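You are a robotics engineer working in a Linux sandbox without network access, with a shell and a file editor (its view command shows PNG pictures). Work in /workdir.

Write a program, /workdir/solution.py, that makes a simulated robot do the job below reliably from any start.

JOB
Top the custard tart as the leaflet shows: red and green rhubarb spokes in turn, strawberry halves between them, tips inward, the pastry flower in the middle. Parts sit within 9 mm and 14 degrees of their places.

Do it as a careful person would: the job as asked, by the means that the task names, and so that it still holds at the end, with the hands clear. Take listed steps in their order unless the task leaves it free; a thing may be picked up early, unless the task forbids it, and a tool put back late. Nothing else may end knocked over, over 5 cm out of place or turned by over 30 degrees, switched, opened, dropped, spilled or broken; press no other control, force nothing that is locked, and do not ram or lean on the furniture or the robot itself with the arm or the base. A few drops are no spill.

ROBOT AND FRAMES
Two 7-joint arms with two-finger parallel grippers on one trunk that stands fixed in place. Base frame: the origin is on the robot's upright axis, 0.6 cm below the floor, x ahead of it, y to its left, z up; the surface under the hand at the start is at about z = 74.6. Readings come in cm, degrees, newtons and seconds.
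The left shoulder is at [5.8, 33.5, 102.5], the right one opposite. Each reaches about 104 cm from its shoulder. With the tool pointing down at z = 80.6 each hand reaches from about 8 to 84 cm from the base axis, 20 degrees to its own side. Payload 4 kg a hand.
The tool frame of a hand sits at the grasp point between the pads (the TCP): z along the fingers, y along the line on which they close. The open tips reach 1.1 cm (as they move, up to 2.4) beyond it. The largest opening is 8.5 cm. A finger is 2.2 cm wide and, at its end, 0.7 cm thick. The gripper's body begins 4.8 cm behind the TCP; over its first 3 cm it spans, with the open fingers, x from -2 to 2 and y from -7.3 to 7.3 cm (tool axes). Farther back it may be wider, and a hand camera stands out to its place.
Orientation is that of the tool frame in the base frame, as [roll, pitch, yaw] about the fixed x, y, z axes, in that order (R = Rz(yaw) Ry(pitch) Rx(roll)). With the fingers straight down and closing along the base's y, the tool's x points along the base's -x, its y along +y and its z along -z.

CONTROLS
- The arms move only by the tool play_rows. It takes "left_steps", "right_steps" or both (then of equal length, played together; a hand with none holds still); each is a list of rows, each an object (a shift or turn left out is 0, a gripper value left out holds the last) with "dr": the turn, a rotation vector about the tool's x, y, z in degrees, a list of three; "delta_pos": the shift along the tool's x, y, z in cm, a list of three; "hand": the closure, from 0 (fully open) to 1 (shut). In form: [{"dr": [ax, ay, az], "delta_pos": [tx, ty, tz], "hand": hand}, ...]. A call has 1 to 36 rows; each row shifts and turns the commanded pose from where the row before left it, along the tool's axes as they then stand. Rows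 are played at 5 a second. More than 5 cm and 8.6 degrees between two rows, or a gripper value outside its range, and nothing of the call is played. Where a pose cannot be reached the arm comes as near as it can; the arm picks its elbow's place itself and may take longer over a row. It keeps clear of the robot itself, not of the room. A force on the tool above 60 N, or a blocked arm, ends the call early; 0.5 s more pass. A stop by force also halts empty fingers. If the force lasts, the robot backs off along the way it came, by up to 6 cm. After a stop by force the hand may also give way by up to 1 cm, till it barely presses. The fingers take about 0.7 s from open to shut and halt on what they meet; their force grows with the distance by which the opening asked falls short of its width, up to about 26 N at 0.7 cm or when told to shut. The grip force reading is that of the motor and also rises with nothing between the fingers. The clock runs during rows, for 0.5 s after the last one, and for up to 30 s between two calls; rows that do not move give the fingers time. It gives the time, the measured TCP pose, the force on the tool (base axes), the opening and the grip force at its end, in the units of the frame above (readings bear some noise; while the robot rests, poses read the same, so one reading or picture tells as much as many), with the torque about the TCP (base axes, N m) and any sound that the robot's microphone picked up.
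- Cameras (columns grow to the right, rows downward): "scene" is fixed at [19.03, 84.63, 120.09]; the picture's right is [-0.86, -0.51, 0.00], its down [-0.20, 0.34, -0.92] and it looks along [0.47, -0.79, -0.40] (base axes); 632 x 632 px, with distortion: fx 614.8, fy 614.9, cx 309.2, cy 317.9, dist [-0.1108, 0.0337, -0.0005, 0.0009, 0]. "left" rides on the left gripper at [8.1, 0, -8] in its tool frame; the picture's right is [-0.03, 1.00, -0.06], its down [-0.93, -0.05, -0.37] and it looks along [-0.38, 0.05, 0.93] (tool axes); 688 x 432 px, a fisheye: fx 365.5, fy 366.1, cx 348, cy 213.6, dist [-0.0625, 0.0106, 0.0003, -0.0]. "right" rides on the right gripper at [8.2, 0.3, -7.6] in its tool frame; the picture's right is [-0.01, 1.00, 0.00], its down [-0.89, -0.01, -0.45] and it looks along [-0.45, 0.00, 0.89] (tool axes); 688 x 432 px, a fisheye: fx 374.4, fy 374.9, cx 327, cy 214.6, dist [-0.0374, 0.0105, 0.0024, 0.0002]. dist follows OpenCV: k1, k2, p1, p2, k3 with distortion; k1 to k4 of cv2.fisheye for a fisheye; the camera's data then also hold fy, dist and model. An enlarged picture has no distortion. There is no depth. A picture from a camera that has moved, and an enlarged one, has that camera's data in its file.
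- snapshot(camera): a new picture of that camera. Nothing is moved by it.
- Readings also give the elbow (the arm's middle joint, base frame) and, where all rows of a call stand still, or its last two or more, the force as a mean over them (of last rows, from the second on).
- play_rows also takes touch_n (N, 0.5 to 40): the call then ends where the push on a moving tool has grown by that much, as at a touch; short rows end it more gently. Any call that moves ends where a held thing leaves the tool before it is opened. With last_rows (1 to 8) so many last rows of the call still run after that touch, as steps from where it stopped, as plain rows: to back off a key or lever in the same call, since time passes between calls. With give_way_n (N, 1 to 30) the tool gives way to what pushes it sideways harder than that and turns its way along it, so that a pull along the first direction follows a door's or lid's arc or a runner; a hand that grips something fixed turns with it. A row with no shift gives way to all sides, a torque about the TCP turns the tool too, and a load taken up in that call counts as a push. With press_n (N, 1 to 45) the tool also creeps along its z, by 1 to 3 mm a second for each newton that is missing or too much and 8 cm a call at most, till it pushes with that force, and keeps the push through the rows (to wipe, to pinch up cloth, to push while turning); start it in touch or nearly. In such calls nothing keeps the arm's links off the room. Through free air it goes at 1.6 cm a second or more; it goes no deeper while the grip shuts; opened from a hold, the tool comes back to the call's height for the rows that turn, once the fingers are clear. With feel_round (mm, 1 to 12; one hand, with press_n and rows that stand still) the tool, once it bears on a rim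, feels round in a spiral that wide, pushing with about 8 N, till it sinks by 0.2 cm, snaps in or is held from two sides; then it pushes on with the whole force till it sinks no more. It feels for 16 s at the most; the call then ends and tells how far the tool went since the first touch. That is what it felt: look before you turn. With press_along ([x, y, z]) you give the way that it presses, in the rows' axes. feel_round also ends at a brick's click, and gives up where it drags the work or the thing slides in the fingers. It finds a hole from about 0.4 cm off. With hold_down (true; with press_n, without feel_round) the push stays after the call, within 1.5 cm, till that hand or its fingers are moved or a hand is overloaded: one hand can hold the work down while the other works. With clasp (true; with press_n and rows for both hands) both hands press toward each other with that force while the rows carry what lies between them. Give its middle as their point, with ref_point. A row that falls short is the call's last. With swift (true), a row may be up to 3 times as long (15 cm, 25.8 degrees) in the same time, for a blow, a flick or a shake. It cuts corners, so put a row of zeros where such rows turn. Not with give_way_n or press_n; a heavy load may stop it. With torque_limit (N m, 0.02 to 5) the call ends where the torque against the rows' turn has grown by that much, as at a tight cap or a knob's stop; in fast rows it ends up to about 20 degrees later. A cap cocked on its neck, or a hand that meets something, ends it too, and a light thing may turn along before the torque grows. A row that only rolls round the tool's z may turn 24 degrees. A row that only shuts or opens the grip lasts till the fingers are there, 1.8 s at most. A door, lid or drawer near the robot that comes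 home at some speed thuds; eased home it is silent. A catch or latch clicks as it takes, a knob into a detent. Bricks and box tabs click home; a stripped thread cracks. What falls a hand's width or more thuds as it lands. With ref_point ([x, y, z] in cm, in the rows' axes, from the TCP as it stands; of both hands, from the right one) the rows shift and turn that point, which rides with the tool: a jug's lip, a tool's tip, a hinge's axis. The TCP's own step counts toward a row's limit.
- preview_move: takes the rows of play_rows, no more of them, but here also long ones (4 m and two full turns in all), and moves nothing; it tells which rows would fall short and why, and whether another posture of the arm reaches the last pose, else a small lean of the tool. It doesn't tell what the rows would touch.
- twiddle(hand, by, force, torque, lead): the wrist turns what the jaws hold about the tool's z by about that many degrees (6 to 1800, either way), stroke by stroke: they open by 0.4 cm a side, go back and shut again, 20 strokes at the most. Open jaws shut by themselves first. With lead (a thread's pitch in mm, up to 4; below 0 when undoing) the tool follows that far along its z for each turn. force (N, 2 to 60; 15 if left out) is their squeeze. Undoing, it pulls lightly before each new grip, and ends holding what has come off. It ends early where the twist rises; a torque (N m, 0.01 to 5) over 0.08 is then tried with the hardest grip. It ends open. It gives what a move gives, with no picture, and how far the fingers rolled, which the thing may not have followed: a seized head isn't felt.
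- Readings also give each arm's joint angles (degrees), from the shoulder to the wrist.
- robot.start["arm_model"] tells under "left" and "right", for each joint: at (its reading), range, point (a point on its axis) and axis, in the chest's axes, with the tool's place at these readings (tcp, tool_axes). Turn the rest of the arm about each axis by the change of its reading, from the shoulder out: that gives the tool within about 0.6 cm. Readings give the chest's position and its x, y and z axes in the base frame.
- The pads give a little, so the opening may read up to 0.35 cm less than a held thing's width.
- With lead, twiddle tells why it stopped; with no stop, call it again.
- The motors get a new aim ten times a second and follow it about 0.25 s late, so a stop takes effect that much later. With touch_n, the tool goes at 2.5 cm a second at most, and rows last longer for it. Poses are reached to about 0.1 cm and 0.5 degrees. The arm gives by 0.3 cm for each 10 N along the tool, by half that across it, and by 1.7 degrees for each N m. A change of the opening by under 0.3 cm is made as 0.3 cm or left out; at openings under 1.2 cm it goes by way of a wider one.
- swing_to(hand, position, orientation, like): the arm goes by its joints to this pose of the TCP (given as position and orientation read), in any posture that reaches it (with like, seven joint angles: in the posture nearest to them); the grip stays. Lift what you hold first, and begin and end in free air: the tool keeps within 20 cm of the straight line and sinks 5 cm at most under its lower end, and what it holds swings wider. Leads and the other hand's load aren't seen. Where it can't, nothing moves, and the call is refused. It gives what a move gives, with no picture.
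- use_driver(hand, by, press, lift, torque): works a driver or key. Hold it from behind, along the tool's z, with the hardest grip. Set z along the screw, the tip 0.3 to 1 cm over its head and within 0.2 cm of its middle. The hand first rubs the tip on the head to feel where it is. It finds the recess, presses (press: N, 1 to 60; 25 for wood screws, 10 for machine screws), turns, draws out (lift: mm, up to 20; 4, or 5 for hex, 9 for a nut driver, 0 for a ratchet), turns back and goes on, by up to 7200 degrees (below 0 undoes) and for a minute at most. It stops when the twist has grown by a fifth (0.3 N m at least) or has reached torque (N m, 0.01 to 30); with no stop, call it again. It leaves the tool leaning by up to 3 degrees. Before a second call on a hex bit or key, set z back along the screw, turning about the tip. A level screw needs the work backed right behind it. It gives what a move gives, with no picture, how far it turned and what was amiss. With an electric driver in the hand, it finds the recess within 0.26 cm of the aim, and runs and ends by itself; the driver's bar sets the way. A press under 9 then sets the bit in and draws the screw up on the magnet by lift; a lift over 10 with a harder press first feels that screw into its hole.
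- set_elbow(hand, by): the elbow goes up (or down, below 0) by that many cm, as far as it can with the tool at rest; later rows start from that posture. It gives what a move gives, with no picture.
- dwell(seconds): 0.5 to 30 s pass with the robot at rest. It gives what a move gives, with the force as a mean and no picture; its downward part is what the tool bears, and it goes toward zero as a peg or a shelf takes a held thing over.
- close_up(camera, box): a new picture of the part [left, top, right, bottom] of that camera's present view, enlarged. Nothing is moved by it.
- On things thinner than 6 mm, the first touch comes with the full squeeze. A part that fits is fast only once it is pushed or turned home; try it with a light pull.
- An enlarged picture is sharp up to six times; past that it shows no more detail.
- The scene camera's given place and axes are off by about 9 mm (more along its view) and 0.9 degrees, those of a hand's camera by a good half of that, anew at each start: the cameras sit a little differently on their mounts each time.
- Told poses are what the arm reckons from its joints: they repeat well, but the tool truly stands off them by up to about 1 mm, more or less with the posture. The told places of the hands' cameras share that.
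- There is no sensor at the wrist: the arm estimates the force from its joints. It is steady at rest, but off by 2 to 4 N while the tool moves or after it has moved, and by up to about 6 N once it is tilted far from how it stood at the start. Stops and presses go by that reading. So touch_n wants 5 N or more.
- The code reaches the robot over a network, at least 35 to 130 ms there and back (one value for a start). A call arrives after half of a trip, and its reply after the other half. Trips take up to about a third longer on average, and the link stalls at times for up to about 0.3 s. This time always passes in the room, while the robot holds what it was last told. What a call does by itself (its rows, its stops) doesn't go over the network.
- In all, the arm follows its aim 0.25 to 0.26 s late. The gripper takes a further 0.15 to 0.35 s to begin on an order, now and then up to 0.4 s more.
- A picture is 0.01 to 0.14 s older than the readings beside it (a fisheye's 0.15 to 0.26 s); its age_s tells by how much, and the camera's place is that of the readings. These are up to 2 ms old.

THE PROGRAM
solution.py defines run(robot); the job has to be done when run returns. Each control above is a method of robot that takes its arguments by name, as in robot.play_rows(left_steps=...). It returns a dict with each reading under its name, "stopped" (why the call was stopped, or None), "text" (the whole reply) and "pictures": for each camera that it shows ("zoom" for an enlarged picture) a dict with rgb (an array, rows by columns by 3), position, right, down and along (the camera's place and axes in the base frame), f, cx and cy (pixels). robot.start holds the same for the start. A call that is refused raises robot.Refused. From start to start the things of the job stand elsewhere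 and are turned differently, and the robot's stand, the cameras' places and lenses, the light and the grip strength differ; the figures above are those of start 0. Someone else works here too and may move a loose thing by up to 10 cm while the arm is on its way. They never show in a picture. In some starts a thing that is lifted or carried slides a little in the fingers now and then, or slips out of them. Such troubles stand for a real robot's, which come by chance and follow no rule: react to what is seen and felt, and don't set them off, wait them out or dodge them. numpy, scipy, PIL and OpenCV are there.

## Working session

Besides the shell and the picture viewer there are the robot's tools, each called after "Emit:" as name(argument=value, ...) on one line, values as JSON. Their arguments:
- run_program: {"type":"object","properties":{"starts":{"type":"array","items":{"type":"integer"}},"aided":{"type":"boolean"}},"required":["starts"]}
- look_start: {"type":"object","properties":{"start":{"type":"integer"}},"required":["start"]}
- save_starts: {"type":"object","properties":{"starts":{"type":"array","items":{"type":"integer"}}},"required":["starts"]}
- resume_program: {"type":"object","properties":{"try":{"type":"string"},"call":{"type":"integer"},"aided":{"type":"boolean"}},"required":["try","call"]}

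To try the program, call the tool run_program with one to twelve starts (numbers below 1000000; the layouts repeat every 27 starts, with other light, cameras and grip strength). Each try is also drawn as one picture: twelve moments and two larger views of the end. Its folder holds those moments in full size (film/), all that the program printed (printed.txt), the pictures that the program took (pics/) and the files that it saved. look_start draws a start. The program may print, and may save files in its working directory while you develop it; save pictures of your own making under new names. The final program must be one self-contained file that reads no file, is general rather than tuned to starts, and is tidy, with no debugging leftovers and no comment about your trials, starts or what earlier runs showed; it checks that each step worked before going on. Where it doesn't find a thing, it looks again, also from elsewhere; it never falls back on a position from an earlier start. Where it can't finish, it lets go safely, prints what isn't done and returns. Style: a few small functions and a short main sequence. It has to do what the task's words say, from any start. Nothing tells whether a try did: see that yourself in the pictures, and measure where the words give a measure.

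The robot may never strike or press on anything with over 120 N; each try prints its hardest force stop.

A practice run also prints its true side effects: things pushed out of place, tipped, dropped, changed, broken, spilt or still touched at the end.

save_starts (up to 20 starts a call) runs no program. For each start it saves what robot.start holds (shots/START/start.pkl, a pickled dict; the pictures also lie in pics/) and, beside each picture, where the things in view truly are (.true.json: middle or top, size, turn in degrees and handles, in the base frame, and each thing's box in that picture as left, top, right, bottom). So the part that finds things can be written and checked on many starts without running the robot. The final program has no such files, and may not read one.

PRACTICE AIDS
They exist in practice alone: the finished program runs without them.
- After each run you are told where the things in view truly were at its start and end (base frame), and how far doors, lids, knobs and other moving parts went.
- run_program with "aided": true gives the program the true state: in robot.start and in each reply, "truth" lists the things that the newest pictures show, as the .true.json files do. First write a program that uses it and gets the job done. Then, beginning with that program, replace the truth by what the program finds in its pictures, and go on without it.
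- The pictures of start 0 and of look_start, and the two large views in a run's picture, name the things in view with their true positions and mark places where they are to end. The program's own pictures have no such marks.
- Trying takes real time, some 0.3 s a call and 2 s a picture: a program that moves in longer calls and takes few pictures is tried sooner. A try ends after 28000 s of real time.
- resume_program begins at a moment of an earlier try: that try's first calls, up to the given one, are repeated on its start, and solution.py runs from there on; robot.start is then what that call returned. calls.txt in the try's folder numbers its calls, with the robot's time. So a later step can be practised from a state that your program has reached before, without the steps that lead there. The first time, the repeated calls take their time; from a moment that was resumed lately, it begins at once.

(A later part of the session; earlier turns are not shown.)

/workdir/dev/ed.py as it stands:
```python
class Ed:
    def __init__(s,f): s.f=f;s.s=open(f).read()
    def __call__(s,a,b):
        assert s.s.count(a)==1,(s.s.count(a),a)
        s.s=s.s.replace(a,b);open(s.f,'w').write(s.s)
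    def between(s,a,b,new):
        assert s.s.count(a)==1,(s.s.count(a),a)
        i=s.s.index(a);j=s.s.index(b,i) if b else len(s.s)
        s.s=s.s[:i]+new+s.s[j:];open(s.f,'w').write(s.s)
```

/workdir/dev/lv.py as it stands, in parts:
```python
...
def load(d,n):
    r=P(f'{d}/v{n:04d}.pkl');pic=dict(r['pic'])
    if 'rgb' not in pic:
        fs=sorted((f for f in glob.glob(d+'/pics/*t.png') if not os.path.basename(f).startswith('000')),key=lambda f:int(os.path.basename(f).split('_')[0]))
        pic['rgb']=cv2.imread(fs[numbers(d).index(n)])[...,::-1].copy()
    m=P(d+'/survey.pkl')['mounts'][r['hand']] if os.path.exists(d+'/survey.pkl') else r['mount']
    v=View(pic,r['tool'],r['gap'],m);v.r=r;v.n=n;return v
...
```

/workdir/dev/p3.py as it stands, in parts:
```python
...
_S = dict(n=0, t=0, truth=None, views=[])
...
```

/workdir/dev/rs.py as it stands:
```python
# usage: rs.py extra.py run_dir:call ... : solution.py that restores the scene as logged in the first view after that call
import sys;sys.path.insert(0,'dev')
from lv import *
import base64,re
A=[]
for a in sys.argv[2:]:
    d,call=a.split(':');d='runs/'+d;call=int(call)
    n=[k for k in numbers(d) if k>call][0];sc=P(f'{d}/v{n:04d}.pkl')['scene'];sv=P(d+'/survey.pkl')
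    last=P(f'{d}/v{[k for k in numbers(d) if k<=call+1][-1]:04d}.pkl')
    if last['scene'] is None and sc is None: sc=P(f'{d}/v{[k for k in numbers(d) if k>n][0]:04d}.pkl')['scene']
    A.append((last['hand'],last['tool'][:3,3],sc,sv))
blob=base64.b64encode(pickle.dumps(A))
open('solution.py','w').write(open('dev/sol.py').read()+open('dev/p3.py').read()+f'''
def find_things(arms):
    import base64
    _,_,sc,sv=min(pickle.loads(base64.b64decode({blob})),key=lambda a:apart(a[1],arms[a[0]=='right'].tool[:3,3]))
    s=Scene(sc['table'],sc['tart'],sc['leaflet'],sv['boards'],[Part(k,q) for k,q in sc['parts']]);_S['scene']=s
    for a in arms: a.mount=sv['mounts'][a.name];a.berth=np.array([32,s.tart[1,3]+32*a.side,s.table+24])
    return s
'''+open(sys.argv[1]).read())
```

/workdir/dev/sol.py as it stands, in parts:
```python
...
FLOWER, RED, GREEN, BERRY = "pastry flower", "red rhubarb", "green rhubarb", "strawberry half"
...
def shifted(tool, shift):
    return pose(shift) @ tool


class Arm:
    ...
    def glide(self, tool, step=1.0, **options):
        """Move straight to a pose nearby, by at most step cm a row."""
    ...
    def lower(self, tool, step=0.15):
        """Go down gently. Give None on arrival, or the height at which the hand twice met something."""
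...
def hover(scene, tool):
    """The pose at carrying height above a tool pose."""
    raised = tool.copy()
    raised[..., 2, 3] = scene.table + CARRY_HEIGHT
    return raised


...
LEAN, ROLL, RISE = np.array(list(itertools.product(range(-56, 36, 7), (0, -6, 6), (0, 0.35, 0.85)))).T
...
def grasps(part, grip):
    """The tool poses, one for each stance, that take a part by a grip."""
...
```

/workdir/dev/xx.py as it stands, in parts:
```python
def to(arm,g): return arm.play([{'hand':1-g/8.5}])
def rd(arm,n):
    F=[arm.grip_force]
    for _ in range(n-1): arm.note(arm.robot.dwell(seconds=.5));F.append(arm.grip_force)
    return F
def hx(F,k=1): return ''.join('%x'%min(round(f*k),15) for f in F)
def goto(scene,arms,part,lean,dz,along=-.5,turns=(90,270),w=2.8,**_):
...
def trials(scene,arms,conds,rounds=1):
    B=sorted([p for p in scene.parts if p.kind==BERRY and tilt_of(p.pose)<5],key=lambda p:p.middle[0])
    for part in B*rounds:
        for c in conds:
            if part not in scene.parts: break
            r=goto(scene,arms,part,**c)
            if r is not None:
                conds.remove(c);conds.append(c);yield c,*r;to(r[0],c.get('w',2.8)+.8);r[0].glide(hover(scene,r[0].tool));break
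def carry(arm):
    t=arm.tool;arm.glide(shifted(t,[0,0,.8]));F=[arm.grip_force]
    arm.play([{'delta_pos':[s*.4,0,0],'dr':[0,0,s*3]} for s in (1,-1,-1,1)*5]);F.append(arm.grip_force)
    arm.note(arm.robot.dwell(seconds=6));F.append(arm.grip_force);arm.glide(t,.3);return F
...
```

```bash
cd /workdir
cat > dev/x1.py <<'EOF'
def top_tart(scene,arms):
    rng=np.random.default_rng(0);H=lambda g:1-g/8.5;k=0
    for part in [p for p in scene.parts if p.kind in (RED,GREEN)]:
        r=goto(scene,arms,part,0,0,0,w=1.8)
        if r is None: continue
        arm,tool=r;o=[];k+=1
        for g in np.arange(1.8,1.34,-.025):
            to(arm,[2.6,2.57,2.53,2.25][k%4]);t=_S['t'];to(arm,g);t=_S['t']-t;g1=arm.gap;F=rd(arm,2)
            o.append('%d>%d/%.0f%s'%(round(100*g)-100,round(100*g1)-100,F[0],'' if abs(F[1]-F[0])<1.5 else ',%.0f'%F[1])+('' if t<1.9 else '*'))
        print(*o);to(arm,2.6);arm.glide(hover(scene,arm.tool))
        if k==5: break
EOF
cat dev/x0.py dev/x1.py > dev/xx.py; python dev/rs.py dev/xx.py 019_start52:62 019_start38:63 019_start44:63
```

```text
(no output)
```

Emit:
resume_program(try="019_start52", call=62)

```text
start 52: the program ran to its end; ended at 568 s after 329 calls; force stops 0; side effects: tart stick4 broken; tart stick7 broken; picture: runs/029_start52/film.png
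truly, at the start (base frame, cm): custard tart middle [65.0, 0.3, 76.1], turned -104.0 degrees; red rhubarb stick middle [56.6, 24.3, 76.3], turned 86.0 degrees; green rhubarb stick middle [53.2, 27.0, 76.3], turned 82.0 degrees; red rhubarb stick middle [61.6, 29.0, 76.3], turned 16.0 degrees; green rhubarb stick middle [54.6, 19.4, 76.3], turned -20.0 degrees; red rhubarb stick middle [68.5, 24.4, 76.3], turned 149.0 degrees; green rhubarb stick middle [62.8, 17.1, 76.3], turned -124.0 degrees; red rhubarb stick middle [76.6, 29.3, 76.3], turned -167.0 degrees; green rhubarb stick middle [71.2, 16.4, 76.3], turned 129.0 degrees; strawberry half middle [61.0, -17.0, 76.3], turned 152.0 degrees; strawberry half middle [54.2, -19.9, 75.5], turned 30.0 degrees; strawberry half middle [82.5, -20.2, 76.3], turned 83.0 degrees; strawberry half middle [69.6, -22.3, 76.3], turned -33.0 degrees; strawberry half middle [63.5, -21.2, 76.3], turned 144.0 degrees; strawberry half middle [65.5, -30.5, 76.3], turned 19.0 degrees; strawberry half middle [77.1, -21.1, 76.3], turned 14.0 degrees
truly, at the end (base frame, cm): custard tart middle [65.0, 0.3, 76.1], turned -104.0 degrees; red rhubarb stick middle [56.6, 24.3, 76.3], turned 86.0 degrees; green rhubarb stick middle [53.2, 27.0, 76.3], turned 82.0 degrees; red rhubarb stick middle [61.6, 28.9, 76.3], turned 16.0 degrees; green rhubarb stick middle [54.6, 19.4, 76.3], turned -20.0 degrees; red rhubarb stick middle [68.5, 24.3, 76.3], turned 149.0 degrees; green rhubarb stick middle [62.8, 17.1, 76.3], turned -124.0 degrees; red rhubarb stick middle [76.6, 29.3, 76.3], turned -166.0 degrees; green rhubarb stick middle [71.2, 16.3, 76.3], turned 129.0 degrees; strawberry half middle [61.0, -17.0, 76.3], turned 152.0 degrees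; strawberry half middle [54.2, -19.9, 75.5], turned 30.0 degrees; strawberry half middle [82.5, -20.2, 76.3], turned 83.0 degrees; strawberry half middle [69.6, -22.3, 76.3], turned -33.0 degrees; strawberry half middle [63.5, -21.2, 76.3], turned 144.0 degrees; strawberry half middle [65.5, -30.5, 76.3], turned 19.0 degrees; strawberry half middle [77.1, -21.1, 76.3], turned 14.0 degrees
80>81/0 78>81/0 75>81/0 73>72/2 70>76/1 68>72/2 65>72/3 63>72/4 60>72/4 58>64/0,2* 55>64/3 53>64/4 50>36/39,0* 48>47/1 45>47/0 43>45/2 40>47/1 38>45/2 35>45/4
80>81/0 78>81/0 75>76/1 73>76/0 70>72/2 68>76/1 65>72/3 63>72/3 60>60/34,0 58>60/2 55>60/0 53>60/3 50>60/3 48>60/4 45>36/40,0* 43>47/0 40>45/2 38>45/4 35>45/3
80>81/0 78>81/0 75>76/1 73>76/1 70>72/2 68>76/1 65>72/3 63>72/3 60>68/19,1 58>60/1 55>60/0 53>55/2 50>55/1 48>55/3 45>55/4 43>55/4 40>47/4,0 38>45/3 35>45/3
80>85/0 78>85/0 75>76/1 73>76/0 70>72/2 68>76/1 65>72/2 63>72/4 60>72/4 58>68/15,0 55>51/0 53>51/0 50>51/0 48>47/2 45>51/0 43>47/2 40>47/3 38>47/4 35>41/32,2
80>76/0 78>76/0 75>76/0 73>76/0 70>76/2 68>72/3 65>72/4 63>72/3 60>68/14,1 58>51/0 55>51/0 53>51/0 50>51/0 48>47/1 45>47/1 43>47/0 40>45/2 38>45/4 35>45/4
The tart is topped.
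```

```bash
cd /workdir
cat > dev/x1.py <<'EOF'
def top_tart(scene,arms):
    S={}
    for a in arms:
        to(a,0);F=rd(a,3);S[a]=F[-1]/26;print(a.name,F,end=' ');to(a,8.5)
    print()
    for c,arm,tool in trials(scene,arms,[dict(lean=l,dz=0) for l in (0,14,-7,21,7,-14)]):
        o=[]
        for rep in range(5):
            arm.glide(tool);gap=2.85;seq=[]
            while gap>2.3:
                to(arm,gap+.5);to(arm,gap);f=arm.grip_force/S[arm]
                if arm.grip_force>.3 or seq: seq.append(f)
                if f>(1.7 if rep<4 else 4.5) or (len(seq)>3 and f<.1): break
                gap-=.025 if seq else .05
            if rep<4: o.append(hx(seq,4)+'^'+hx(np.array(carry(arm))/S[arm],4))
            else: o.append(' '.join('%.1f'%f for f in seq))
            to(arm,3.6)
        print(c['lean'],*o)
EOF
cat dev/x0.py dev/x1.py > dev/xx.py; for s in 34 47; do grep -n snapshot runs/019_start$s/calls.txt | sed -n 16p; done; python dev/rs.py dev/xx.py 019_start52:62 019_start38:63 019_start44:63 019_start34:63
```

```text
62:62 142.8 s snapshot
65:65 146.8 s snapshot
```

Emit:
resume_program(try="019_start52", call=62)

```text
start 52: the program ran to its end; ended at 1550 s after 958 calls; force stops 0; side effects: tart berry0 broken; tart berry1 broken; tart berry4 broken; tart berry5 broken; tart berry6 broken; tart berry7 broken; picture: runs/030_start52/film.png
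truly, at the start (base frame, cm): custard tart middle [65.0, 0.3, 76.1], turned -104.0 degrees; red rhubarb stick middle [56.6, 24.3, 76.3], turned 86.0 degrees; green rhubarb stick middle [53.2, 27.0, 76.3], turned 82.0 degrees; red rhubarb stick middle [61.6, 29.0, 76.3], turned 16.0 degrees; green rhubarb stick middle [54.6, 19.4, 76.3], turned -20.0 degrees; red rhubarb stick middle [68.5, 24.4, 76.3], turned 149.0 degrees; green rhubarb stick middle [62.8, 17.1, 76.3], turned -124.0 degrees; red rhubarb stick middle [76.6, 29.3, 76.3], turned -167.0 degrees; green rhubarb stick middle [71.2, 16.4, 76.3], turned 129.0 degrees; strawberry half middle [61.0, -17.0, 76.3], turned 152.0 degrees; strawberry half middle [54.2, -19.9, 75.5], turned 30.0 degrees; strawberry half middle [82.5, -20.2, 76.3], turned 83.0 degrees; strawberry half middle [69.6, -22.3, 76.3], turned -33.0 degrees; strawberry half middle [63.5, -21.2, 76.3], turned 144.0 degrees; strawberry half middle [65.5, -30.5, 76.3], turned 19.0 degrees; strawberry half middle [77.1, -21.1, 76.3], turned 14.0 degrees
truly, at the end (base frame, cm): custard tart middle [65.0, 0.3, 76.1], turned -104.0 degrees; red rhubarb stick middle [56.6, 24.3, 76.3], turned 86.0 degrees; green rhubarb stick middle [53.2, 27.0, 76.3], turned 82.0 degrees; red rhubarb stick middle [61.6, 29.0, 76.3], turned 16.0 degrees; green rhubarb stick middle [54.6, 19.4, 76.3], turned -20.0 degrees; red rhubarb stick middle [68.5, 24.4, 76.3], turned 149.0 degrees; green rhubarb stick middle [62.8, 17.1, 76.3], turned -124.0 degrees; red rhubarb stick middle [76.6, 29.3, 76.3], turned -167.0 degrees; green rhubarb stick middle [71.2, 16.4, 76.3], turned 129.0 degrees; strawberry half middle [60.9, -17.0, 76.3], turned 150.0 degrees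; strawberry half middle [54.1, -19.9, 75.5], turned 30.0 degrees; strawberry half middle [83.7, -20.5, 76.0], turned 82.0 degrees; strawberry half middle [69.8, -22.5, 76.3], turned -37.0 degrees; strawberry half middle [63.3, -21.2, 76.3], turned 139.0 degrees; strawberry half middle [65.8, -30.4, 76.3], turned 14.0 degrees; strawberry half middle [77.1, -21.3, 76.3], turned 13.0 degrees
left [31.9, 32.4, 32.3] right [32.2, 32.2, 32.0] 
0 7^656 2254f^000 ^000 ^010 
14 332460^000 ^000 ^000 ^000 0.3 0.0 0.1
-7 325169^898 638^876 37^867 46f^000 
21 45367^a89 10052545a^9ab 3547^669 37^768 1.1 2.0 0.0 0.1
7 342c^cce 534f^fcb 42536a^898 7^765 1.0 0.6 1.6 0.8 1.3 2.8 0.1
-14 3258^778 11447^645 346a^898 220417^566 1.2 0.5 1.4 2.5 2.4 2.6 3.3 4.5
0 324f^010 2^344 411^213 4^654 0.4 0.8 0.2
The tart is topped.
```

```bash
cd /workdir
cat > dev/x1.py <<'EOF'
def top_tart(scene,arms):
    rng=np.random.default_rng(0);k=0;R=[]
    for part in [p for p in scene.parts if p.kind in (RED,GREEN)]:
        r=goto(scene,arms,part,0,0,0,w=1.8)
        if r is None: continue
        arm,tool=r;k+=1
        plan=[(2.3,1.7)]*8+[(2.35,1.7)]*6+[(rng.uniform(2.2,2.5),rng.uniform(1.66,1.78)) for _ in range(50)]
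        for a,g in plan:
            to(arm,a);g0=arm.gap;t=_S['t'];to(arm,g);t=_S['t']-t;g1=arm.gap;F=rd(arm,2);R.append((k,a,g0,g,g1,*F,t))
            if max(F)>6: break
        to(arm,2.6);arm.glide(hover(scene,arm.tool))
        if len(R)>180: break
    np.save('R.npy',R)
EOF
cat dev/x0.py dev/x1.py > dev/xx.py; python dev/rs.py dev/xx.py 019_start52:62 019_start38:63 019_start44:63 019_start34:62
```

```text
(no output)
```

Emit:
resume_program(try="019_start52", call=62)

```text
start 52: the program ran to its end; ended at 843 s after 604 calls; force stops 0; side effects: none; picture: runs/031_start52/film.png
truly, at the start (base frame, cm): custard tart middle [65.0, 0.3, 76.1], turned -104.0 degrees; red rhubarb stick middle [56.6, 24.3, 76.3], turned 86.0 degrees; green rhubarb stick middle [53.2, 27.0, 76.3], turned 82.0 degrees; red rhubarb stick middle [61.6, 29.0, 76.3], turned 16.0 degrees; green rhubarb stick middle [54.6, 19.4, 76.3], turned -20.0 degrees; red rhubarb stick middle [68.5, 24.4, 76.3], turned 149.0 degrees; green rhubarb stick middle [62.8, 17.1, 76.3], turned -124.0 degrees; red rhubarb stick middle [76.6, 29.3, 76.3], turned -167.0 degrees; green rhubarb stick middle [71.2, 16.4, 76.3], turned 129.0 degrees; strawberry half middle [61.0, -17.0, 76.3], turned 152.0 degrees; strawberry half middle [54.2, -19.9, 75.5], turned 30.0 degrees; strawberry half middle [82.5, -20.2, 76.3], turned 83.0 degrees; strawberry half middle [69.6, -22.3, 76.3], turned -33.0 degrees; strawberry half middle [63.5, -21.2, 76.3], turned 144.0 degrees; strawberry half middle [65.5, -30.5, 76.3], turned 19.0 degrees; strawberry half middle [77.1, -21.1, 76.3], turned 14.0 degrees
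truly, at the end (base frame, cm): custard tart middle [65.0, 0.3, 76.1], turned -104.0 degrees; red rhubarb stick middle [56.5, 24.3, 76.3], turned 86.0 degrees; green rhubarb stick middle [53.2, 27.0, 76.3], turned 82.0 degrees; red rhubarb stick middle [61.6, 28.9, 76.3], turned 16.0 degrees; green rhubarb stick middle [54.6, 19.4, 76.3], turned -20.0 degrees; red rhubarb stick middle [68.5, 24.4, 76.3], turned 149.0 degrees; green rhubarb stick middle [62.8, 17.1, 76.3], turned -124.0 degrees; red rhubarb stick middle [76.6, 29.3, 76.3], turned -167.0 degrees; green rhubarb stick middle [71.2, 16.4, 76.3], turned 129.0 degrees; strawberry half middle [61.0, -17.0, 76.3], turned 152.0 degrees; strawberry half middle [54.2, -19.9, 75.5], turned 30.0 degrees; strawberry half middle [82.5, -20.2, 76.3], turned 83.0 degrees; strawberry half middle [69.6, -22.3, 76.3], turned -33.0 degrees; strawberry half middle [63.5, -21.2, 76.3], turned 144.0 degrees; strawberry half middle [65.5, -30.5, 76.3], turned 19.0 degrees; strawberry half middle [77.1, -21.1, 76.3], turned 14.0 degrees
The tart is topped.
```

```bash
cd /workdir; cat > dev/t16.py <<'EOF'
import numpy as np,cv2,sys
R=np.load(sys.argv[1]);print(len(R),np.unique(R[:,0],return_counts=True))
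for k in np.unique(R[:,0]): print(' '.join('%.0f:%.1f'%(100*r[2]-200,r[6]) for r in R[R[:,0]==k][:14]))
def plot(x,y,c,t):
    im=np.full((300,400,3),255,np.uint8);cv2.putText(im,t+' %.2f..%.2f'%(x.min(),x.max()),(5,15),0,.45,(0,0,0))
    for a,b,k in zip((x-x.min())/np.ptp(x),y,c): cv2.circle(im,(int(10+380*a),int(290-55*min(b,5))),3,[(255,0,0),(0,160,0),(0,0,255),(0,0,0)][int(k)%4],-1)
    return im
F=R[:,5:7].mean(1);k=R[:,0]
cv2.imwrite('dev/o.png',np.vstack([np.hstack([plot(R[:,3],F,k,'asked'),plot(R[:,2]+np.round(R[:,3]-R[:,2],1),F,k,'g0+round(asked-g0)'),plot(R[:,2]+np.round(R[:,3]-R[:,1],1),F,k,'g0+round(asked-a)')]),np.hstack([plot(R[:,2]+R[:,3]-R[:,1],F,k,'g0+asked-a'),plot(R[:,7],F,k,'time'),plot(R[:,4],F,k,'gap')])]))
EOF
python dev/t16.py runs/031_start52/R.npy
```

```text
192 (array([1., 2., 3.]), array([64, 64, 64]))
29:1.8 31:1.0 35:0.1 25:2.0 31:1.0 31:0.1 35:2.5 31:1.0 31:0.5 35:1.7 31:0.6 31:0.9 35:1.8 31:0.9
29:2.0 31:0.7 35:0.4 35:2.0 31:1.5 31:0.5 35:2.2 31:0.7 31:0.4 35:1.7 31:1.0 31:0.9 35:2.2 31:0.7
25:1.9 31:1.1 35:0.7 25:2.2 31:0.9 35:0.2 25:2.6 31:1.0 35:0.1 35:2.1 31:0.4 35:0.7 35:1.5 31:1.0
```

View /workdir/dev/o.png

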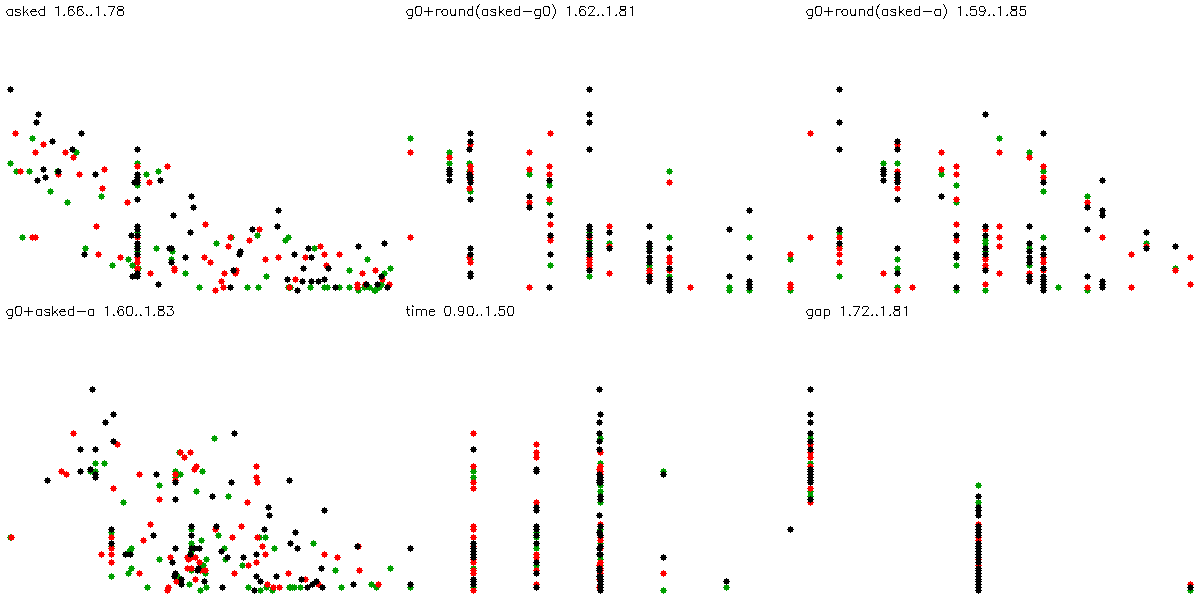

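```bash
cd /workdir
cat > dev/x1.py <<'EOF'
def top_tart(scene,arms):
    arm=arms[1];to(arm,0);print(arm.grip_force)
    for cyc in [(.3,-.3),(.4,-.4),(.6,-.6),(1,-1),(.3,.3,-.6),(.6,-.3,-.3),(.3,-.4),(.34,-.26),(.26,-.34),(.2,-.2),(.12,-.12)]:
        to(arm,4);to(arm,2.8);o=['%d'%round(100*arm.gap)]
        for rep in range(10):
            s=[]
            for d in cyc: to(arm,arm.gap+d);s.append('%d'%round(100*arm.gap))
            o.append('>'.join(s) if rep<2 else s[-1])
        print(cyc,*o)
EOF
cat dev/x0.py dev/x1.py > dev/xx.py; python dev/rs.py dev/xx.py 019_start52:62 019_start38:63 019_start44:63 019_start34:62
```

```text
(no output)
```

Emit:
resume_program(try="019_start52", call=62)

```text
start 52: the program ran to its end; ended at 465 s after 266 calls; force stops 0; side effects: none; picture: runs/032_start52/film.png
truly, at the start (base frame, cm): custard tart middle [65.0, 0.3, 76.1], turned -104.0 degrees; red rhubarb stick middle [56.6, 24.3, 76.3], turned 86.0 degrees; green rhubarb stick middle [53.2, 27.0, 76.3], turned 82.0 degrees; red rhubarb stick middle [61.6, 29.0, 76.3], turned 16.0 degrees; green rhubarb stick middle [54.6, 19.4, 76.3], turned -20.0 degrees; red rhubarb stick middle [68.5, 24.4, 76.3], turned 149.0 degrees; green rhubarb stick middle [62.8, 17.1, 76.3], turned -124.0 degrees; red rhubarb stick middle [76.6, 29.3, 76.3], turned -167.0 degrees; green rhubarb stick middle [71.2, 16.4, 76.3], turned 129.0 degrees; strawberry half middle [61.0, -17.0, 76.3], turned 152.0 degrees; strawberry half middle [54.2, -19.9, 75.5], turned 30.0 degrees; strawberry half middle [82.5, -20.2, 76.3], turned 83.0 degrees; strawberry half middle [69.6, -22.3, 76.3], turned -33.0 degrees; strawberry half middle [63.5, -21.2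, 76.3], turned 144.0 degrees; strawberry half middle [65.5, -30.5, 76.3], turned 19.0 degrees; strawberry half middle [77.1, -21.1, 76.3], turned 14.0 degrees
truly, at the end (base frame, cm): custard tart middle [65.0, 0.3, 76.1], turned -104.0 degrees; red rhubarb stick middle [56.6, 24.3, 76.3], turned 86.0 degrees; green rhubarb stick middle [53.2, 27.0, 76.3], turned 82.0 degrees; red rhubarb stick middle [61.6, 29.0, 76.3], turned 16.0 degrees; green rhubarb stick middle [54.6, 19.4, 76.3], turned -20.0 degrees; red rhubarb stick middle [68.5, 24.4, 76.3], turned 149.0 degrees; green rhubarb stick middle [62.8, 17.1, 76.3], turned -124.0 degrees; red rhubarb stick middle [76.6, 29.3, 76.3], turned -167.0 degrees; green rhubarb stick middle [71.2, 16.4, 76.3], turned 129.0 degrees; strawberry half middle [61.0, -17.0, 76.3], turned 152.0 degrees; strawberry half middle [54.2, -19.9, 75.5], turned 30.0 degrees; strawberry half middle [82.5, -20.2, 76.3], turned 83.0 degrees; strawberry half middle [69.6, -22.3, 76.3], turned -33.0 degrees; strawberry half middle [63.5, -21.2, 76.3], turned 144.0 degrees; strawberry half middle [65.5, -30.5, 76.3], turned 19.0 degrees; strawberry half middle [77.1, -21.1, 76.3], turned 14.0 degrees
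32.3
(0.3, -0.3) 279 309>279 309>279 279 279 279 279 279 279 279 279
(0.4, -0.4) 279 319>279 319>279 279 279 279 279 279 279 279 279
(0.6, -0.6) 279 340>279 340>279 279 279 279 279 279 279 279 279
(1, -1) 279 380>279 380>279 279 279 279 279 279 279 279 279
(0.3, 0.3, -0.6) 279 309>340>279 309>340>279 279 279 279 279 279 279 279 279
(0.6, -0.3, -0.3) 279 340>309>279 340>309>279 279 279 279 279 279 279 279 279
(0.3, -0.4) 279 309>269 300>260 248 239 229 221 208 199 189 181
(0.34, -0.26) 279 309>279 309>279 279 279 279 279 279 279 279 279
(0.26, -0.34) 279 309>279 309>279 279 279 279 279 279 279 279 279
(0.2, -0.2) 279 309>279 309>279 279 279 275 248 248 248 248 248
(0.12, -0.12) 275 275>275 275>275 275 275 275 275 275 275 275 275
The tart is topped.
```

```bash
cd /workdir
cat > dev/x1.py <<'EOF'
def top_tart(scene,arms):
    S={}
    for a in arms:
        to(a,0);S[a]=a.grip_force/26;print(a.name,a.grip_force,end=' ');to(a,8.5)
    print()
    for c,arm,tool in trials(scene,arms,[dict(lean=l,dz=0) for l in (0,14,-7,21,7,-14)]):
        o=[]
        for rep in range(6):
            arm.glide(tool);to(arm,2.9+.1*(rep%2));seq=[]
            while arm.gap>2.2 and len(seq)<8:
                gap=arm.gap;to(arm,gap+.3);to(arm,gap-.1);f=arm.grip_force/S[arm]
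                if arm.grip_force>.3 or seq: seq.append(f)
                if f>1.6: break
            o.append(hx(seq,4)+'@%d^'%(100*arm.gap-200)+hx(np.array(carry(arm))/S[arm],4))
            to(arm,3.6)
        print(c['lean'],*o)
EOF
cat dev/x0.py dev/x1.py > dev/xx.py; python dev/rs.py dev/xx.py 019_start52:62 019_start38:63 019_start44:63 019_start34:62
```

```text
(no output)
```

Emit:
resume_program(try="019_start52", call=62)

```text
start 52: the program ran to its end; ended at 1647 s after 866 calls; force stops 0; side effects: tart berry3 broken; tart berry4 broken; tart berry5 broken; tart berry7 broken; picture: runs/033_start52/film.png
truly, at the start (base frame, cm): custard tart middle [65.0, 0.3, 76.1], turned -104.0 degrees; red rhubarb stick middle [56.6, 24.3, 76.3], turned 86.0 degrees; green rhubarb stick middle [53.2, 27.0, 76.3], turned 82.0 degrees; red rhubarb stick middle [61.6, 29.0, 76.3], turned 16.0 degrees; green rhubarb stick middle [54.6, 19.4, 76.3], turned -20.0 degrees; red rhubarb stick middle [68.5, 24.4, 76.3], turned 149.0 degrees; green rhubarb stick middle [62.8, 17.1, 76.3], turned -124.0 degrees; red rhubarb stick middle [76.6, 29.3, 76.3], turned -167.0 degrees; green rhubarb stick middle [71.2, 16.4, 76.3], turned 129.0 degrees; strawberry half middle [61.0, -17.0, 76.3], turned 152.0 degrees; strawberry half middle [54.2, -19.9, 75.5], turned 30.0 degrees; strawberry half middle [82.5, -20.2, 76.3], turned 83.0 degrees; strawberry half middle [69.6, -22.3, 76.3], turned -33.0 degrees; strawberry half middle [63.5, -21.2, 76.3], turned 144.0 degrees; strawberry half middle [65.5, -30.5, 76.3], turned 19.0 degrees; strawberry half middle [77.1, -21.1, 76.3], turned 14.0 degrees
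truly, at the end (base frame, cm): custard tart middle [65.0, 0.3, 76.1], turned -104.0 degrees; red rhubarb stick middle [56.6, 24.3, 76.3], turned 86.0 degrees; green rhubarb stick middle [53.2, 27.0, 76.3], turned 82.0 degrees; red rhubarb stick middle [61.6, 29.0, 76.3], turned 16.0 degrees; green rhubarb stick middle [54.6, 19.4, 76.3], turned -20.0 degrees; red rhubarb stick middle [68.5, 24.4, 76.3], turned 149.0 degrees; green rhubarb stick middle [62.8, 17.1, 76.3], turned -124.0 degrees; red rhubarb stick middle [76.6, 29.3, 76.3], turned -167.0 degrees; green rhubarb stick middle [71.2, 16.4, 76.3], turned 129.0 degrees; strawberry half middle [60.9, -17.0, 76.3], turned 151.0 degrees; strawberry half middle [54.3, -19.8, 75.5], turned 31.0 degrees; strawberry half middle [82.5, -20.2, 76.3], turned 83.0 degrees; strawberry half middle [69.4, -22.2, 76.3], turned -38.0 degrees; strawberry half middle [63.1, -21.0, 76.3], turned 135.0 degrees; strawberry half middle [66.1, -30.3, 76.3], turned 16.0 degrees; strawberry half middle [77.2, -21.1, 76.3], turned 16.0 degrees
left 31.9 right 32.0 
0 69@65^a8a 57@65^779 157@65^798 46b@65^a9b 248@65^678 39@65^886
14 258@56^000 37@56^675 300015@16^656 259@21^997 38@21^a9a 58@21^777
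-7 246@60^686 248@60^768 239@60^996 47@60^686 47@60^777 58@60^878
21 59@65^000 46a@56^8ba 149@56^989 46@56^777 57@56^878 20001@16^000
7 355b@52^000 23f@56^ecd 13003f@21^000 @12^000 @12^000 @12^000
-14 12f@12^000 49@21^997 57@21^767 269@21^778 45@16^656 66@21^978
0 26@65^676 58@65^798 48@65^768 5a@65^776 36@65^768 47@65^700
The tart is topped.
```

Emit:
resume_program(try="019_start34", call=62)

```text
start 34: the program ran to its end; ended at 1500 s after 770 calls; force stops 0; side effects: none; picture: runs/034_start34/film.png
truly, at the start (base frame, cm): custard tart middle [69.3, -5.6, 76.0], turned -179.0 degrees; red rhubarb stick middle [63.8, 16.0, 76.1], turned -42.0 degrees; green rhubarb stick middle [58.4, 15.9, 76.1], turned -99.0 degrees; red rhubarb stick middle [77.8, 17.4, 76.1], turned 75.0 degrees; green rhubarb stick middle [61.6, 29.8, 76.1], turned -2.0 degrees; red rhubarb stick middle [71.5, 26.0, 76.1], turned -166.0 degrees; green rhubarb stick middle [70.4, 14.7, 76.1], turned 134.0 degrees; red rhubarb stick middle [81.3, 25.3, 76.1], turned -110.0 degrees; green rhubarb stick middle [59.2, 23.6, 76.1], turned 171.0 degrees; strawberry half middle [59.4, -21.5, 75.4], turned 18.0 degrees; strawberry half middle [57.6, -36.2, 76.2], turned -28.0 degrees; strawberry half middle [58.1, -42.5, 76.2], turned -164.0 degrees; strawberry half middle [67.5, -23.1, 76.2], turned -52.0 degrees; strawberry half middle [70.7, -33.3, 76.2], turned -140.0 degrees; strawberry half middle [69.9, -39.9, 76.2], turned -12.0 degrees; strawberry half middle [74.1, -23.2, 76.2], turned 49.0 degrees
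truly, at the end (base frame, cm): custard tart middle [69.3, -5.6, 76.0], turned -179.0 degrees; red rhubarb stick middle [63.8, 16.0, 76.1], turned -42.0 degrees; green rhubarb stick middle [58.4, 15.9, 76.1], turned -99.0 degrees; red rhubarb stick middle [77.8, 17.4, 76.1], turned 75.0 degrees; green rhubarb stick middle [61.6, 29.8, 76.1], turned -2.0 degrees; red rhubarb stick middle [71.5, 26.0, 76.1], turned -166.0 degrees; green rhubarb stick middle [70.4, 14.7, 76.1], turned 134.0 degrees; red rhubarb stick middle [81.3, 25.3, 76.1], turned -110.0 degrees; green rhubarb stick middle [59.2, 23.6, 76.1], turned 171.0 degrees; strawberry half middle [59.4, -21.5, 75.4], turned 18.0 degrees; strawberry half middle [57.6, -36.2, 76.2], turned -27.0 degrees; strawberry half middle [57.9, -42.6, 76.2], turned -168.0 degrees; strawberry half middle [67.5, -23.0, 76.2], turned -56.0 degrees; strawberry half middle [70.5, -33.2, 76.2], turned -140.0 degrees; strawberry half middle [69.5, -40.0, 76.2], turned -17.0 degrees; strawberry half middle [74.2, -23.3, 76.2], turned 49.0 degrees
left 15.2 right 15.2 
0 8@67^6c7 7@72^153 8@67^558 8@72^66a 45a@67^9ab 500a@60^8ab
14 7@67^010 8@65^7a9 3c@65^cce 7@52^a77 5d@52^97b 3a@48^688
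-7 f@52^021 59@48^dc8 59@48^a87 7@52^110 3f@39^401 4a@44^8ac
7 3d@65^88c 5a@65^8ba 8@60^001 38@65^110 8@65^011 58@65^100
21 6c@60^8aa 7@65^575 8@60^776 8@65^445 46c@60^8db 8@44^885
-14 9@65^864 6c@65^9c6 5a@65^ca6 5a@56^cca 8@65^856 b@60^8a8
0 458@67^8fb 638@67^bed 569@67^8db 5e@67^aaa 8@67^78a 7@72^355
The tart is topped.
```

```bash
cd /workdir
grep -h "MOVE.* str" runs/018*/log.txt runs/009*/log.txt | sed 's/.*drop.* t\([0-9]*\) .*/\1/' | sort -n | uniq -c | tr '\n' ';'
cat > dev/x1.py <<'EOF'
def top_tart(scene,arms):
    for c,arm,tool in trials(scene,arms,[dict(lean=0,dz=0,deep=2.2),dict(lean=0,dz=0),dict(lean=0,dz=-.08),dict(lean=0,dz=0),dict(lean=0,dz=-.08),dict(lean=0,dz=0),dict(lean=0,dz=0,deep=2.1)]):
        o=[]
        for rep in range(14):
            arm.glide(tool);to(arm,2.8+.1*(rep%2));seq=[]
            if 'deep' in c:
                to(arm,c['deep']);g1=arm.gap;F=rd(arm,3);o.append('%d/%s/%d'%(100*g1,hx(F),100*arm.gap));to(arm,3.6)
                if F[-1]<2 or rep>5: break
                continue
            while arm.gap>2.35 and len(seq)<8:
                gap=arm.gap;to(arm,gap+.3);to(arm,gap-.1);f=arm.grip_force
                if f>.3 or seq: seq.append(f)
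                if f>1.9: break
            o.append(hx(seq,3)+'@%d'%(100*arm.gap-200))
            if arm.gap<2.36: break
            to(arm,3.6)
        print(*c.values(),*o)
EOF
cat dev/x0.py dev/x1.py > dev/xx.py; python dev/rs.py dev/xx.py 019_start52:62 019_start38:63 019_start44:63 019_start34:62
```

```text
     16 0;      1 6;     46 7;      8 9;     11 14;     29 15;     84 21;     46 22;     15 28;
```

Emit:
resume_program(try="019_start52", call=62)

```text
start 52: the program ran to its end; ended at 1156 s after 774 calls; force stops 0; side effects: tart berry1 broken; tart berry6 broken; picture: runs/035_start52/film.png
truly, at the start (base frame, cm): custard tart middle [65.0, 0.3, 76.1], turned -104.0 degrees; red rhubarb stick middle [56.6, 24.3, 76.3], turned 86.0 degrees; green rhubarb stick middle [53.2, 27.0, 76.3], turned 82.0 degrees; red rhubarb stick middle [61.6, 29.0, 76.3], turned 16.0 degrees; green rhubarb stick middle [54.6, 19.4, 76.3], turned -20.0 degrees; red rhubarb stick middle [68.5, 24.4, 76.3], turned 149.0 degrees; green rhubarb stick middle [62.8, 17.1, 76.3], turned -124.0 degrees; red rhubarb stick middle [76.6, 29.3, 76.3], turned -167.0 degrees; green rhubarb stick middle [71.2, 16.4, 76.3], turned 129.0 degrees; strawberry half middle [61.0, -17.0, 76.3], turned 152.0 degrees; strawberry half middle [54.2, -19.9, 75.5], turned 30.0 degrees; strawberry half middle [82.5, -20.2, 76.3], turned 83.0 degrees; strawberry half middle [69.6, -22.3, 76.3], turned -33.0 degrees; strawberry half middle [63.5, -21.2, 76.3], turned 144.0 degrees; strawberry half middle [65.5, -30.5, 76.3], turned 19.0 degrees; strawberry half middle [77.1, -21.1, 76.3], turned 14.0 degrees
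truly, at the end (base frame, cm): custard tart middle [65.0, 0.3, 76.1], turned -104.0 degrees; red rhubarb stick middle [56.6, 24.3, 76.3], turned 86.0 degrees; green rhubarb stick middle [53.2, 27.0, 76.3], turned 82.0 degrees; red rhubarb stick middle [61.6, 29.0, 76.3], turned 16.0 degrees; green rhubarb stick middle [54.6, 19.4, 76.3], turned -20.0 degrees; red rhubarb stick middle [68.5, 24.4, 76.3], turned 149.0 degrees; green rhubarb stick middle [62.8, 17.1, 76.3], turned -124.0 degrees; red rhubarb stick middle [76.6, 29.3, 76.3], turned -167.0 degrees; green rhubarb stick middle [71.2, 16.4, 76.3], turned 129.0 degrees; strawberry half middle [60.9, -16.9, 76.3], turned 151.0 degrees; strawberry half middle [54.3, -19.8, 75.5], turned 29.0 degrees; strawberry half middle [82.5, -20.2, 76.3], turned 83.0 degrees; strawberry half middle [69.8, -22.5, 76.3], turned -34.0 degrees; strawberry half middle [63.4, -21.2, 76.3], turned 144.0 degrees; strawberry half middle [65.7, -30.3, 76.3], turned 18.0 degrees; strawberry half middle [77.2, -21.2, 76.3], turned 14.0 degrees
0 0 2.2 185/f00/216
0 0 247@65 237@65 46@65 269@65 247@65 36@65 46@65 247@65 49@65 357@65 347@65 48@65 46a@65 447@65
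0 -0.08 36@65 47@65 48@65 27@65 49@65 36@65 57@65 47@65 6@69 48@69 27@65 38@65 6@69 47@69
0 0 27@65 248@65 47@65 48@65 36@65 47@65 48@65 58@65 45a@65 468@60 447@65 247@65 47@65 459@65
0 -0.08 26@69 37@69 48@65 38@65 28@65 28@65 47@65 6@69 269@65 2459@65 356@65 228@65 47@65 36@65
0 0 57@65 37@65 48@65 56@65 47@65 248@65 47@65 46@65 38@65 56a@65 46@65 48@65 36@65 347@65
0 0 2.1 309/112/212
The tart is topped.
```

```bash
cd /workdir
python - <<'EOF'
import sys;sys.path.insert(0,'dev')
from ed import Ed
e=Ed('dev/x0.py')
e("w=2.8,**_):","w=2.8,inward=False,**_):")
e("t=grasps(part,g)[(LEAN==lean)","t=grasps(part,g)[(LEAN==(lean*-np.sign(g.axis[1]) if inward else lean))")
e=Ed('dev/x1.py')
e.between("[dict(lean=0,dz=0,deep=2.2)","):\n        o=[]","[dict(lean=l,along=a,dz=z,inward=True) for l,a,z in ((21,-.5,-.08),(21,-.8,-.08),(21,-1.1,-.08),(21,-1.4,-.08),(7,-.8,-.08),(0,-.8,0),(0,-1.3,0))]")
EOF
cat dev/x0.py dev/x1.py > dev/xx.py; python dev/rs.py dev/xx.py 019_start52:62 019_start38:63 019_start44:63 019_start34:62
```

```text
(no output)
```

Emit:
resume_program(try="019_start52", call=62)

```text
start 52: the program ran to its end; ended at 1359 s after 953 calls; force stops 0; side effects: tart berry4 broken; picture: runs/036_start52/film.png
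truly, at the start (base frame, cm): custard tart middle [65.0, 0.3, 76.1], turned -104.0 degrees; red rhubarb stick middle [56.6, 24.3, 76.3], turned 86.0 degrees; green rhubarb stick middle [53.2, 27.0, 76.3], turned 82.0 degrees; red rhubarb stick middle [61.6, 29.0, 76.3], turned 16.0 degrees; green rhubarb stick middle [54.6, 19.4, 76.3], turned -20.0 degrees; red rhubarb stick middle [68.5, 24.4, 76.3], turned 149.0 degrees; green rhubarb stick middle [62.8, 17.1, 76.3], turned -124.0 degrees; red rhubarb stick middle [76.6, 29.3, 76.3], turned -167.0 degrees; green rhubarb stick middle [71.2, 16.4, 76.3], turned 129.0 degrees; strawberry half middle [61.0, -17.0, 76.3], turned 152.0 degrees; strawberry half middle [54.2, -19.9, 75.5], turned 30.0 degrees; strawberry half middle [82.5, -20.2, 76.3], turned 83.0 degrees; strawberry half middle [69.6, -22.3, 76.3], turned -33.0 degrees; strawberry half middle [63.5, -21.2, 76.3], turned 144.0 degrees; strawberry half middle [65.5, -30.5, 76.3], turned 19.0 degrees; strawberry half middle [77.1, -21.1, 76.3], turned 14.0 degrees
truly, at the end (base frame, cm): custard tart middle [65.0, 0.3, 76.1], turned -104.0 degrees; red rhubarb stick middle [56.6, 24.3, 76.3], turned 86.0 degrees; green rhubarb stick middle [53.2, 27.0, 76.3], turned 82.0 degrees; red rhubarb stick middle [61.6, 29.0, 76.3], turned 16.0 degrees; green rhubarb stick middle [54.6, 19.4, 76.3], turned -20.0 degrees; red rhubarb stick middle [68.5, 24.4, 76.3], turned 149.0 degrees; green rhubarb stick middle [62.8, 17.1, 76.3], turned -124.0 degrees; red rhubarb stick middle [76.6, 29.3, 76.3], turned -167.0 degrees; green rhubarb stick middle [71.2, 16.4, 76.3], turned 129.0 degrees; strawberry half middle [60.7, -17.0, 76.3], turned 150.0 degrees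; strawberry half middle [54.3, -19.9, 75.5], turned 29.0 degrees; strawberry half middle [82.4, -20.2, 76.3], turned 83.0 degrees; strawberry half middle [69.7, -22.6, 76.3], turned -33.0 degrees; strawberry half middle [63.2, -21.3, 76.3], turned 145.0 degrees; strawberry half middle [65.6, -30.5, 76.3], turned 20.0 degrees; strawberry half middle [77.4, -21.2, 76.3], turned 14.0 degrees
21 -0.5 -0.08 True 36@65 47@60 38@60 48@60 46@60 37@60 37@60 56@60 57@60 37@60 6@65 27@65 37@60 47@60
21 -0.8 -0.08 True 48@65 46@65 37@65 48@65 36@65 36@65 67@65 37@65 318@65 36@65 57@65 148@65 56@65 37@65
21 -1.1 -0.08 True 248@65 37@65 48@65 468@65 1358@65 258@65 57@65 47@65 146@65 248@65 48@65 248@65 46@65 46@65
21 -1.4 -0.08 True 247@65 28@65 36@65 46f@35
7 -0.8 -0.08 True 459@65 58@65 47@65 48@65 157@65 37@65 247@65 46a@65 47@65 67@65 57@65 38@65 58@65 137@65
0 -0.8 0 True 469@65 248@65 27@65 48@65 37@65 37@65 47@65 238@65 37@65 26@65 38@65 46@65 46@65 48@65
0 -1.3 0 True 37@65 238@65 43a@65 258@65 37@65 38@65 27@65 27@60 248@65 58@65 237@65 65a@65 47@69 26@65
The tart is topped.
```

```bash
cd /workdir
cat > dev/x1.py <<'EOF'
def top_tart(scene,arms):
    for c,arm,tool in trials(scene,arms,[dict(lean=l,along=a,dz=0,inward=True) for l,a in ((21,-.8),(7,-.8),(14,-.8),(0,-.6),(21,-1.1),(14,-.5),(0,-.8))]):
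        o=[]
        for rep in range(7):
            if rep%3==0:
                arm.glide(shifted(tool,[0,0,1]));z=arm.lower(shifted(tool,[0,0,-.8]),step=.1);low=arm.tool;o.append('(%.2f %.2f)'%((z or 0)-tool[2,3],low[2,3]-tool[2,3]))
            arm.glide(low);to(arm,2.8+.1*(rep%2));seq=[]
            while arm.gap>2.35 and len(seq)<8:
                gap=arm.gap;to(arm,gap+.3);to(arm,gap-.1);f=arm.grip_force
                if f>.3 or seq: seq.append(f)
                if f>1.2: break
            o.append(hx(seq,4)+'@%d^'%(100*arm.gap-200)+hx(carry(arm),4))
            to(arm,3.6)
        print(c['lean'],c['along'],*o)
EOF
cat dev/x0.py dev/x1.py > dev/xx.py; python dev/rs.py dev/xx.py 019_start52:62 019_start38:63 019_start44:63 019_start34:62
```

```text
(no output)
```

Emit:
resume_program(try="019_start34", call=62)

```text
start 34: the program ran to its end; ended at 1752 s after 868 calls; force stops 0; side effects: none; picture: runs/037_start34/film.png
truly, at the start (base frame, cm): custard tart middle [69.3, -5.6, 76.0], turned -179.0 degrees; red rhubarb stick middle [63.8, 16.0, 76.1], turned -42.0 degrees; green rhubarb stick middle [58.4, 15.9, 76.1], turned -99.0 degrees; red rhubarb stick middle [77.8, 17.4, 76.1], turned 75.0 degrees; green rhubarb stick middle [61.6, 29.8, 76.1], turned -2.0 degrees; red rhubarb stick middle [71.5, 26.0, 76.1], turned -166.0 degrees; green rhubarb stick middle [70.4, 14.7, 76.1], turned 134.0 degrees; red rhubarb stick middle [81.3, 25.3, 76.1], turned -110.0 degrees; green rhubarb stick middle [59.2, 23.6, 76.1], turned 171.0 degrees; strawberry half middle [59.4, -21.5, 75.4], turned 18.0 degrees; strawberry half middle [57.6, -36.2, 76.2], turned -28.0 degrees; strawberry half middle [58.1, -42.5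, 76.2], turned -164.0 degrees; strawberry half middle [67.5, -23.1, 76.2], turned -52.0 degrees; strawberry half middle [70.7, -33.3, 76.2], turned -140.0 degrees; strawberry half middle [69.9, -39.9, 76.2], turned -12.0 degrees; strawberry half middle [74.1, -23.2, 76.2], turned 49.0 degrees
truly, at the end (base frame, cm): custard tart middle [69.3, -5.6, 76.0], turned -179.0 degrees; red rhubarb stick middle [63.8, 16.0, 76.1], turned -42.0 degrees; green rhubarb stick middle [58.4, 15.9, 76.1], turned -99.0 degrees; red rhubarb stick middle [77.8, 17.4, 76.1], turned 75.0 degrees; green rhubarb stick middle [61.6, 29.8, 76.1], turned -2.0 degrees; red rhubarb stick middle [71.5, 26.0, 76.1], turned -166.0 degrees; green rhubarb stick middle [70.4, 14.7, 76.1], turned 134.0 degrees; red rhubarb stick middle [81.3, 25.3, 76.1], turned -110.0 degrees; green rhubarb stick middle [59.2, 23.6, 76.1], turned 171.0 degrees; strawberry half middle [59.4, -21.5, 75.4], turned 18.0 degrees; strawberry half middle [57.7, -36.1, 76.2], turned -29.0 degrees; strawberry half middle [58.1, -42.4, 76.2], turned -164.0 degrees; strawberry half middle [67.5, -23.0, 76.2], turned -53.0 degrees; strawberry half middle [70.7, -33.2, 76.2], turned -141.0 degrees; strawberry half middle [69.9, -40.0, 76.2], turned -12.0 degrees; strawberry half middle [74.2, -23.2, 76.2], turned 48.0 degrees
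21 -0.8 (-0.24 -0.14) 346@65^798 8@116^000 447@52^565 (-0.23 -0.14) 36@52^557 36@52^465 26@52^465 (-0.24 -0.15) 347@52^987
7 -0.8 (-0.21 -0.12) 347@67^765 249@67^788 37@67^252 (-0.22 -0.13) 46@67^655 456@67^686 25@67^435 (-0.22 -0.12) 28@67^668
14 -0.8 (-0.24 -0.12) 4f@52^000 248@48^788 338@48^668 (-0.26 -0.14) 357@48^875 6@52^456 36@52^566 (-0.24 -0.17) 345@48^887
0 -0.6 (-0.22 -0.14) 56@67^676 258@67^888 46@67^765 (-0.20 -0.10) 46@67^446 258@67^577 555@67^665 (-0.23 -0.13) 38@67^865
21 -1.1 (-0.23 -0.13) 6@67^556 256@67^a86 26@67^854 (-0.22 -0.12) 36@67^455 426@67^685 2f@60^800 (-0.24 -0.11) 249@48^789
14 -0.5 (-0.26 -0.13) 2457@65^777 37@65^764 25@65^475 (-0.23 -0.15) 58@65^545 246@65^688 36@65^766 (-0.23 -0.13) 246@65^969
0 -0.8 (-0.21 -0.14) 45@67^232 348@67^556 25@67^556 (-0.22 -0.14) 57@67^635 449@67^678 435a@67^789 (-0.20 -0.13) 59@67^998
The tart is topped.
```

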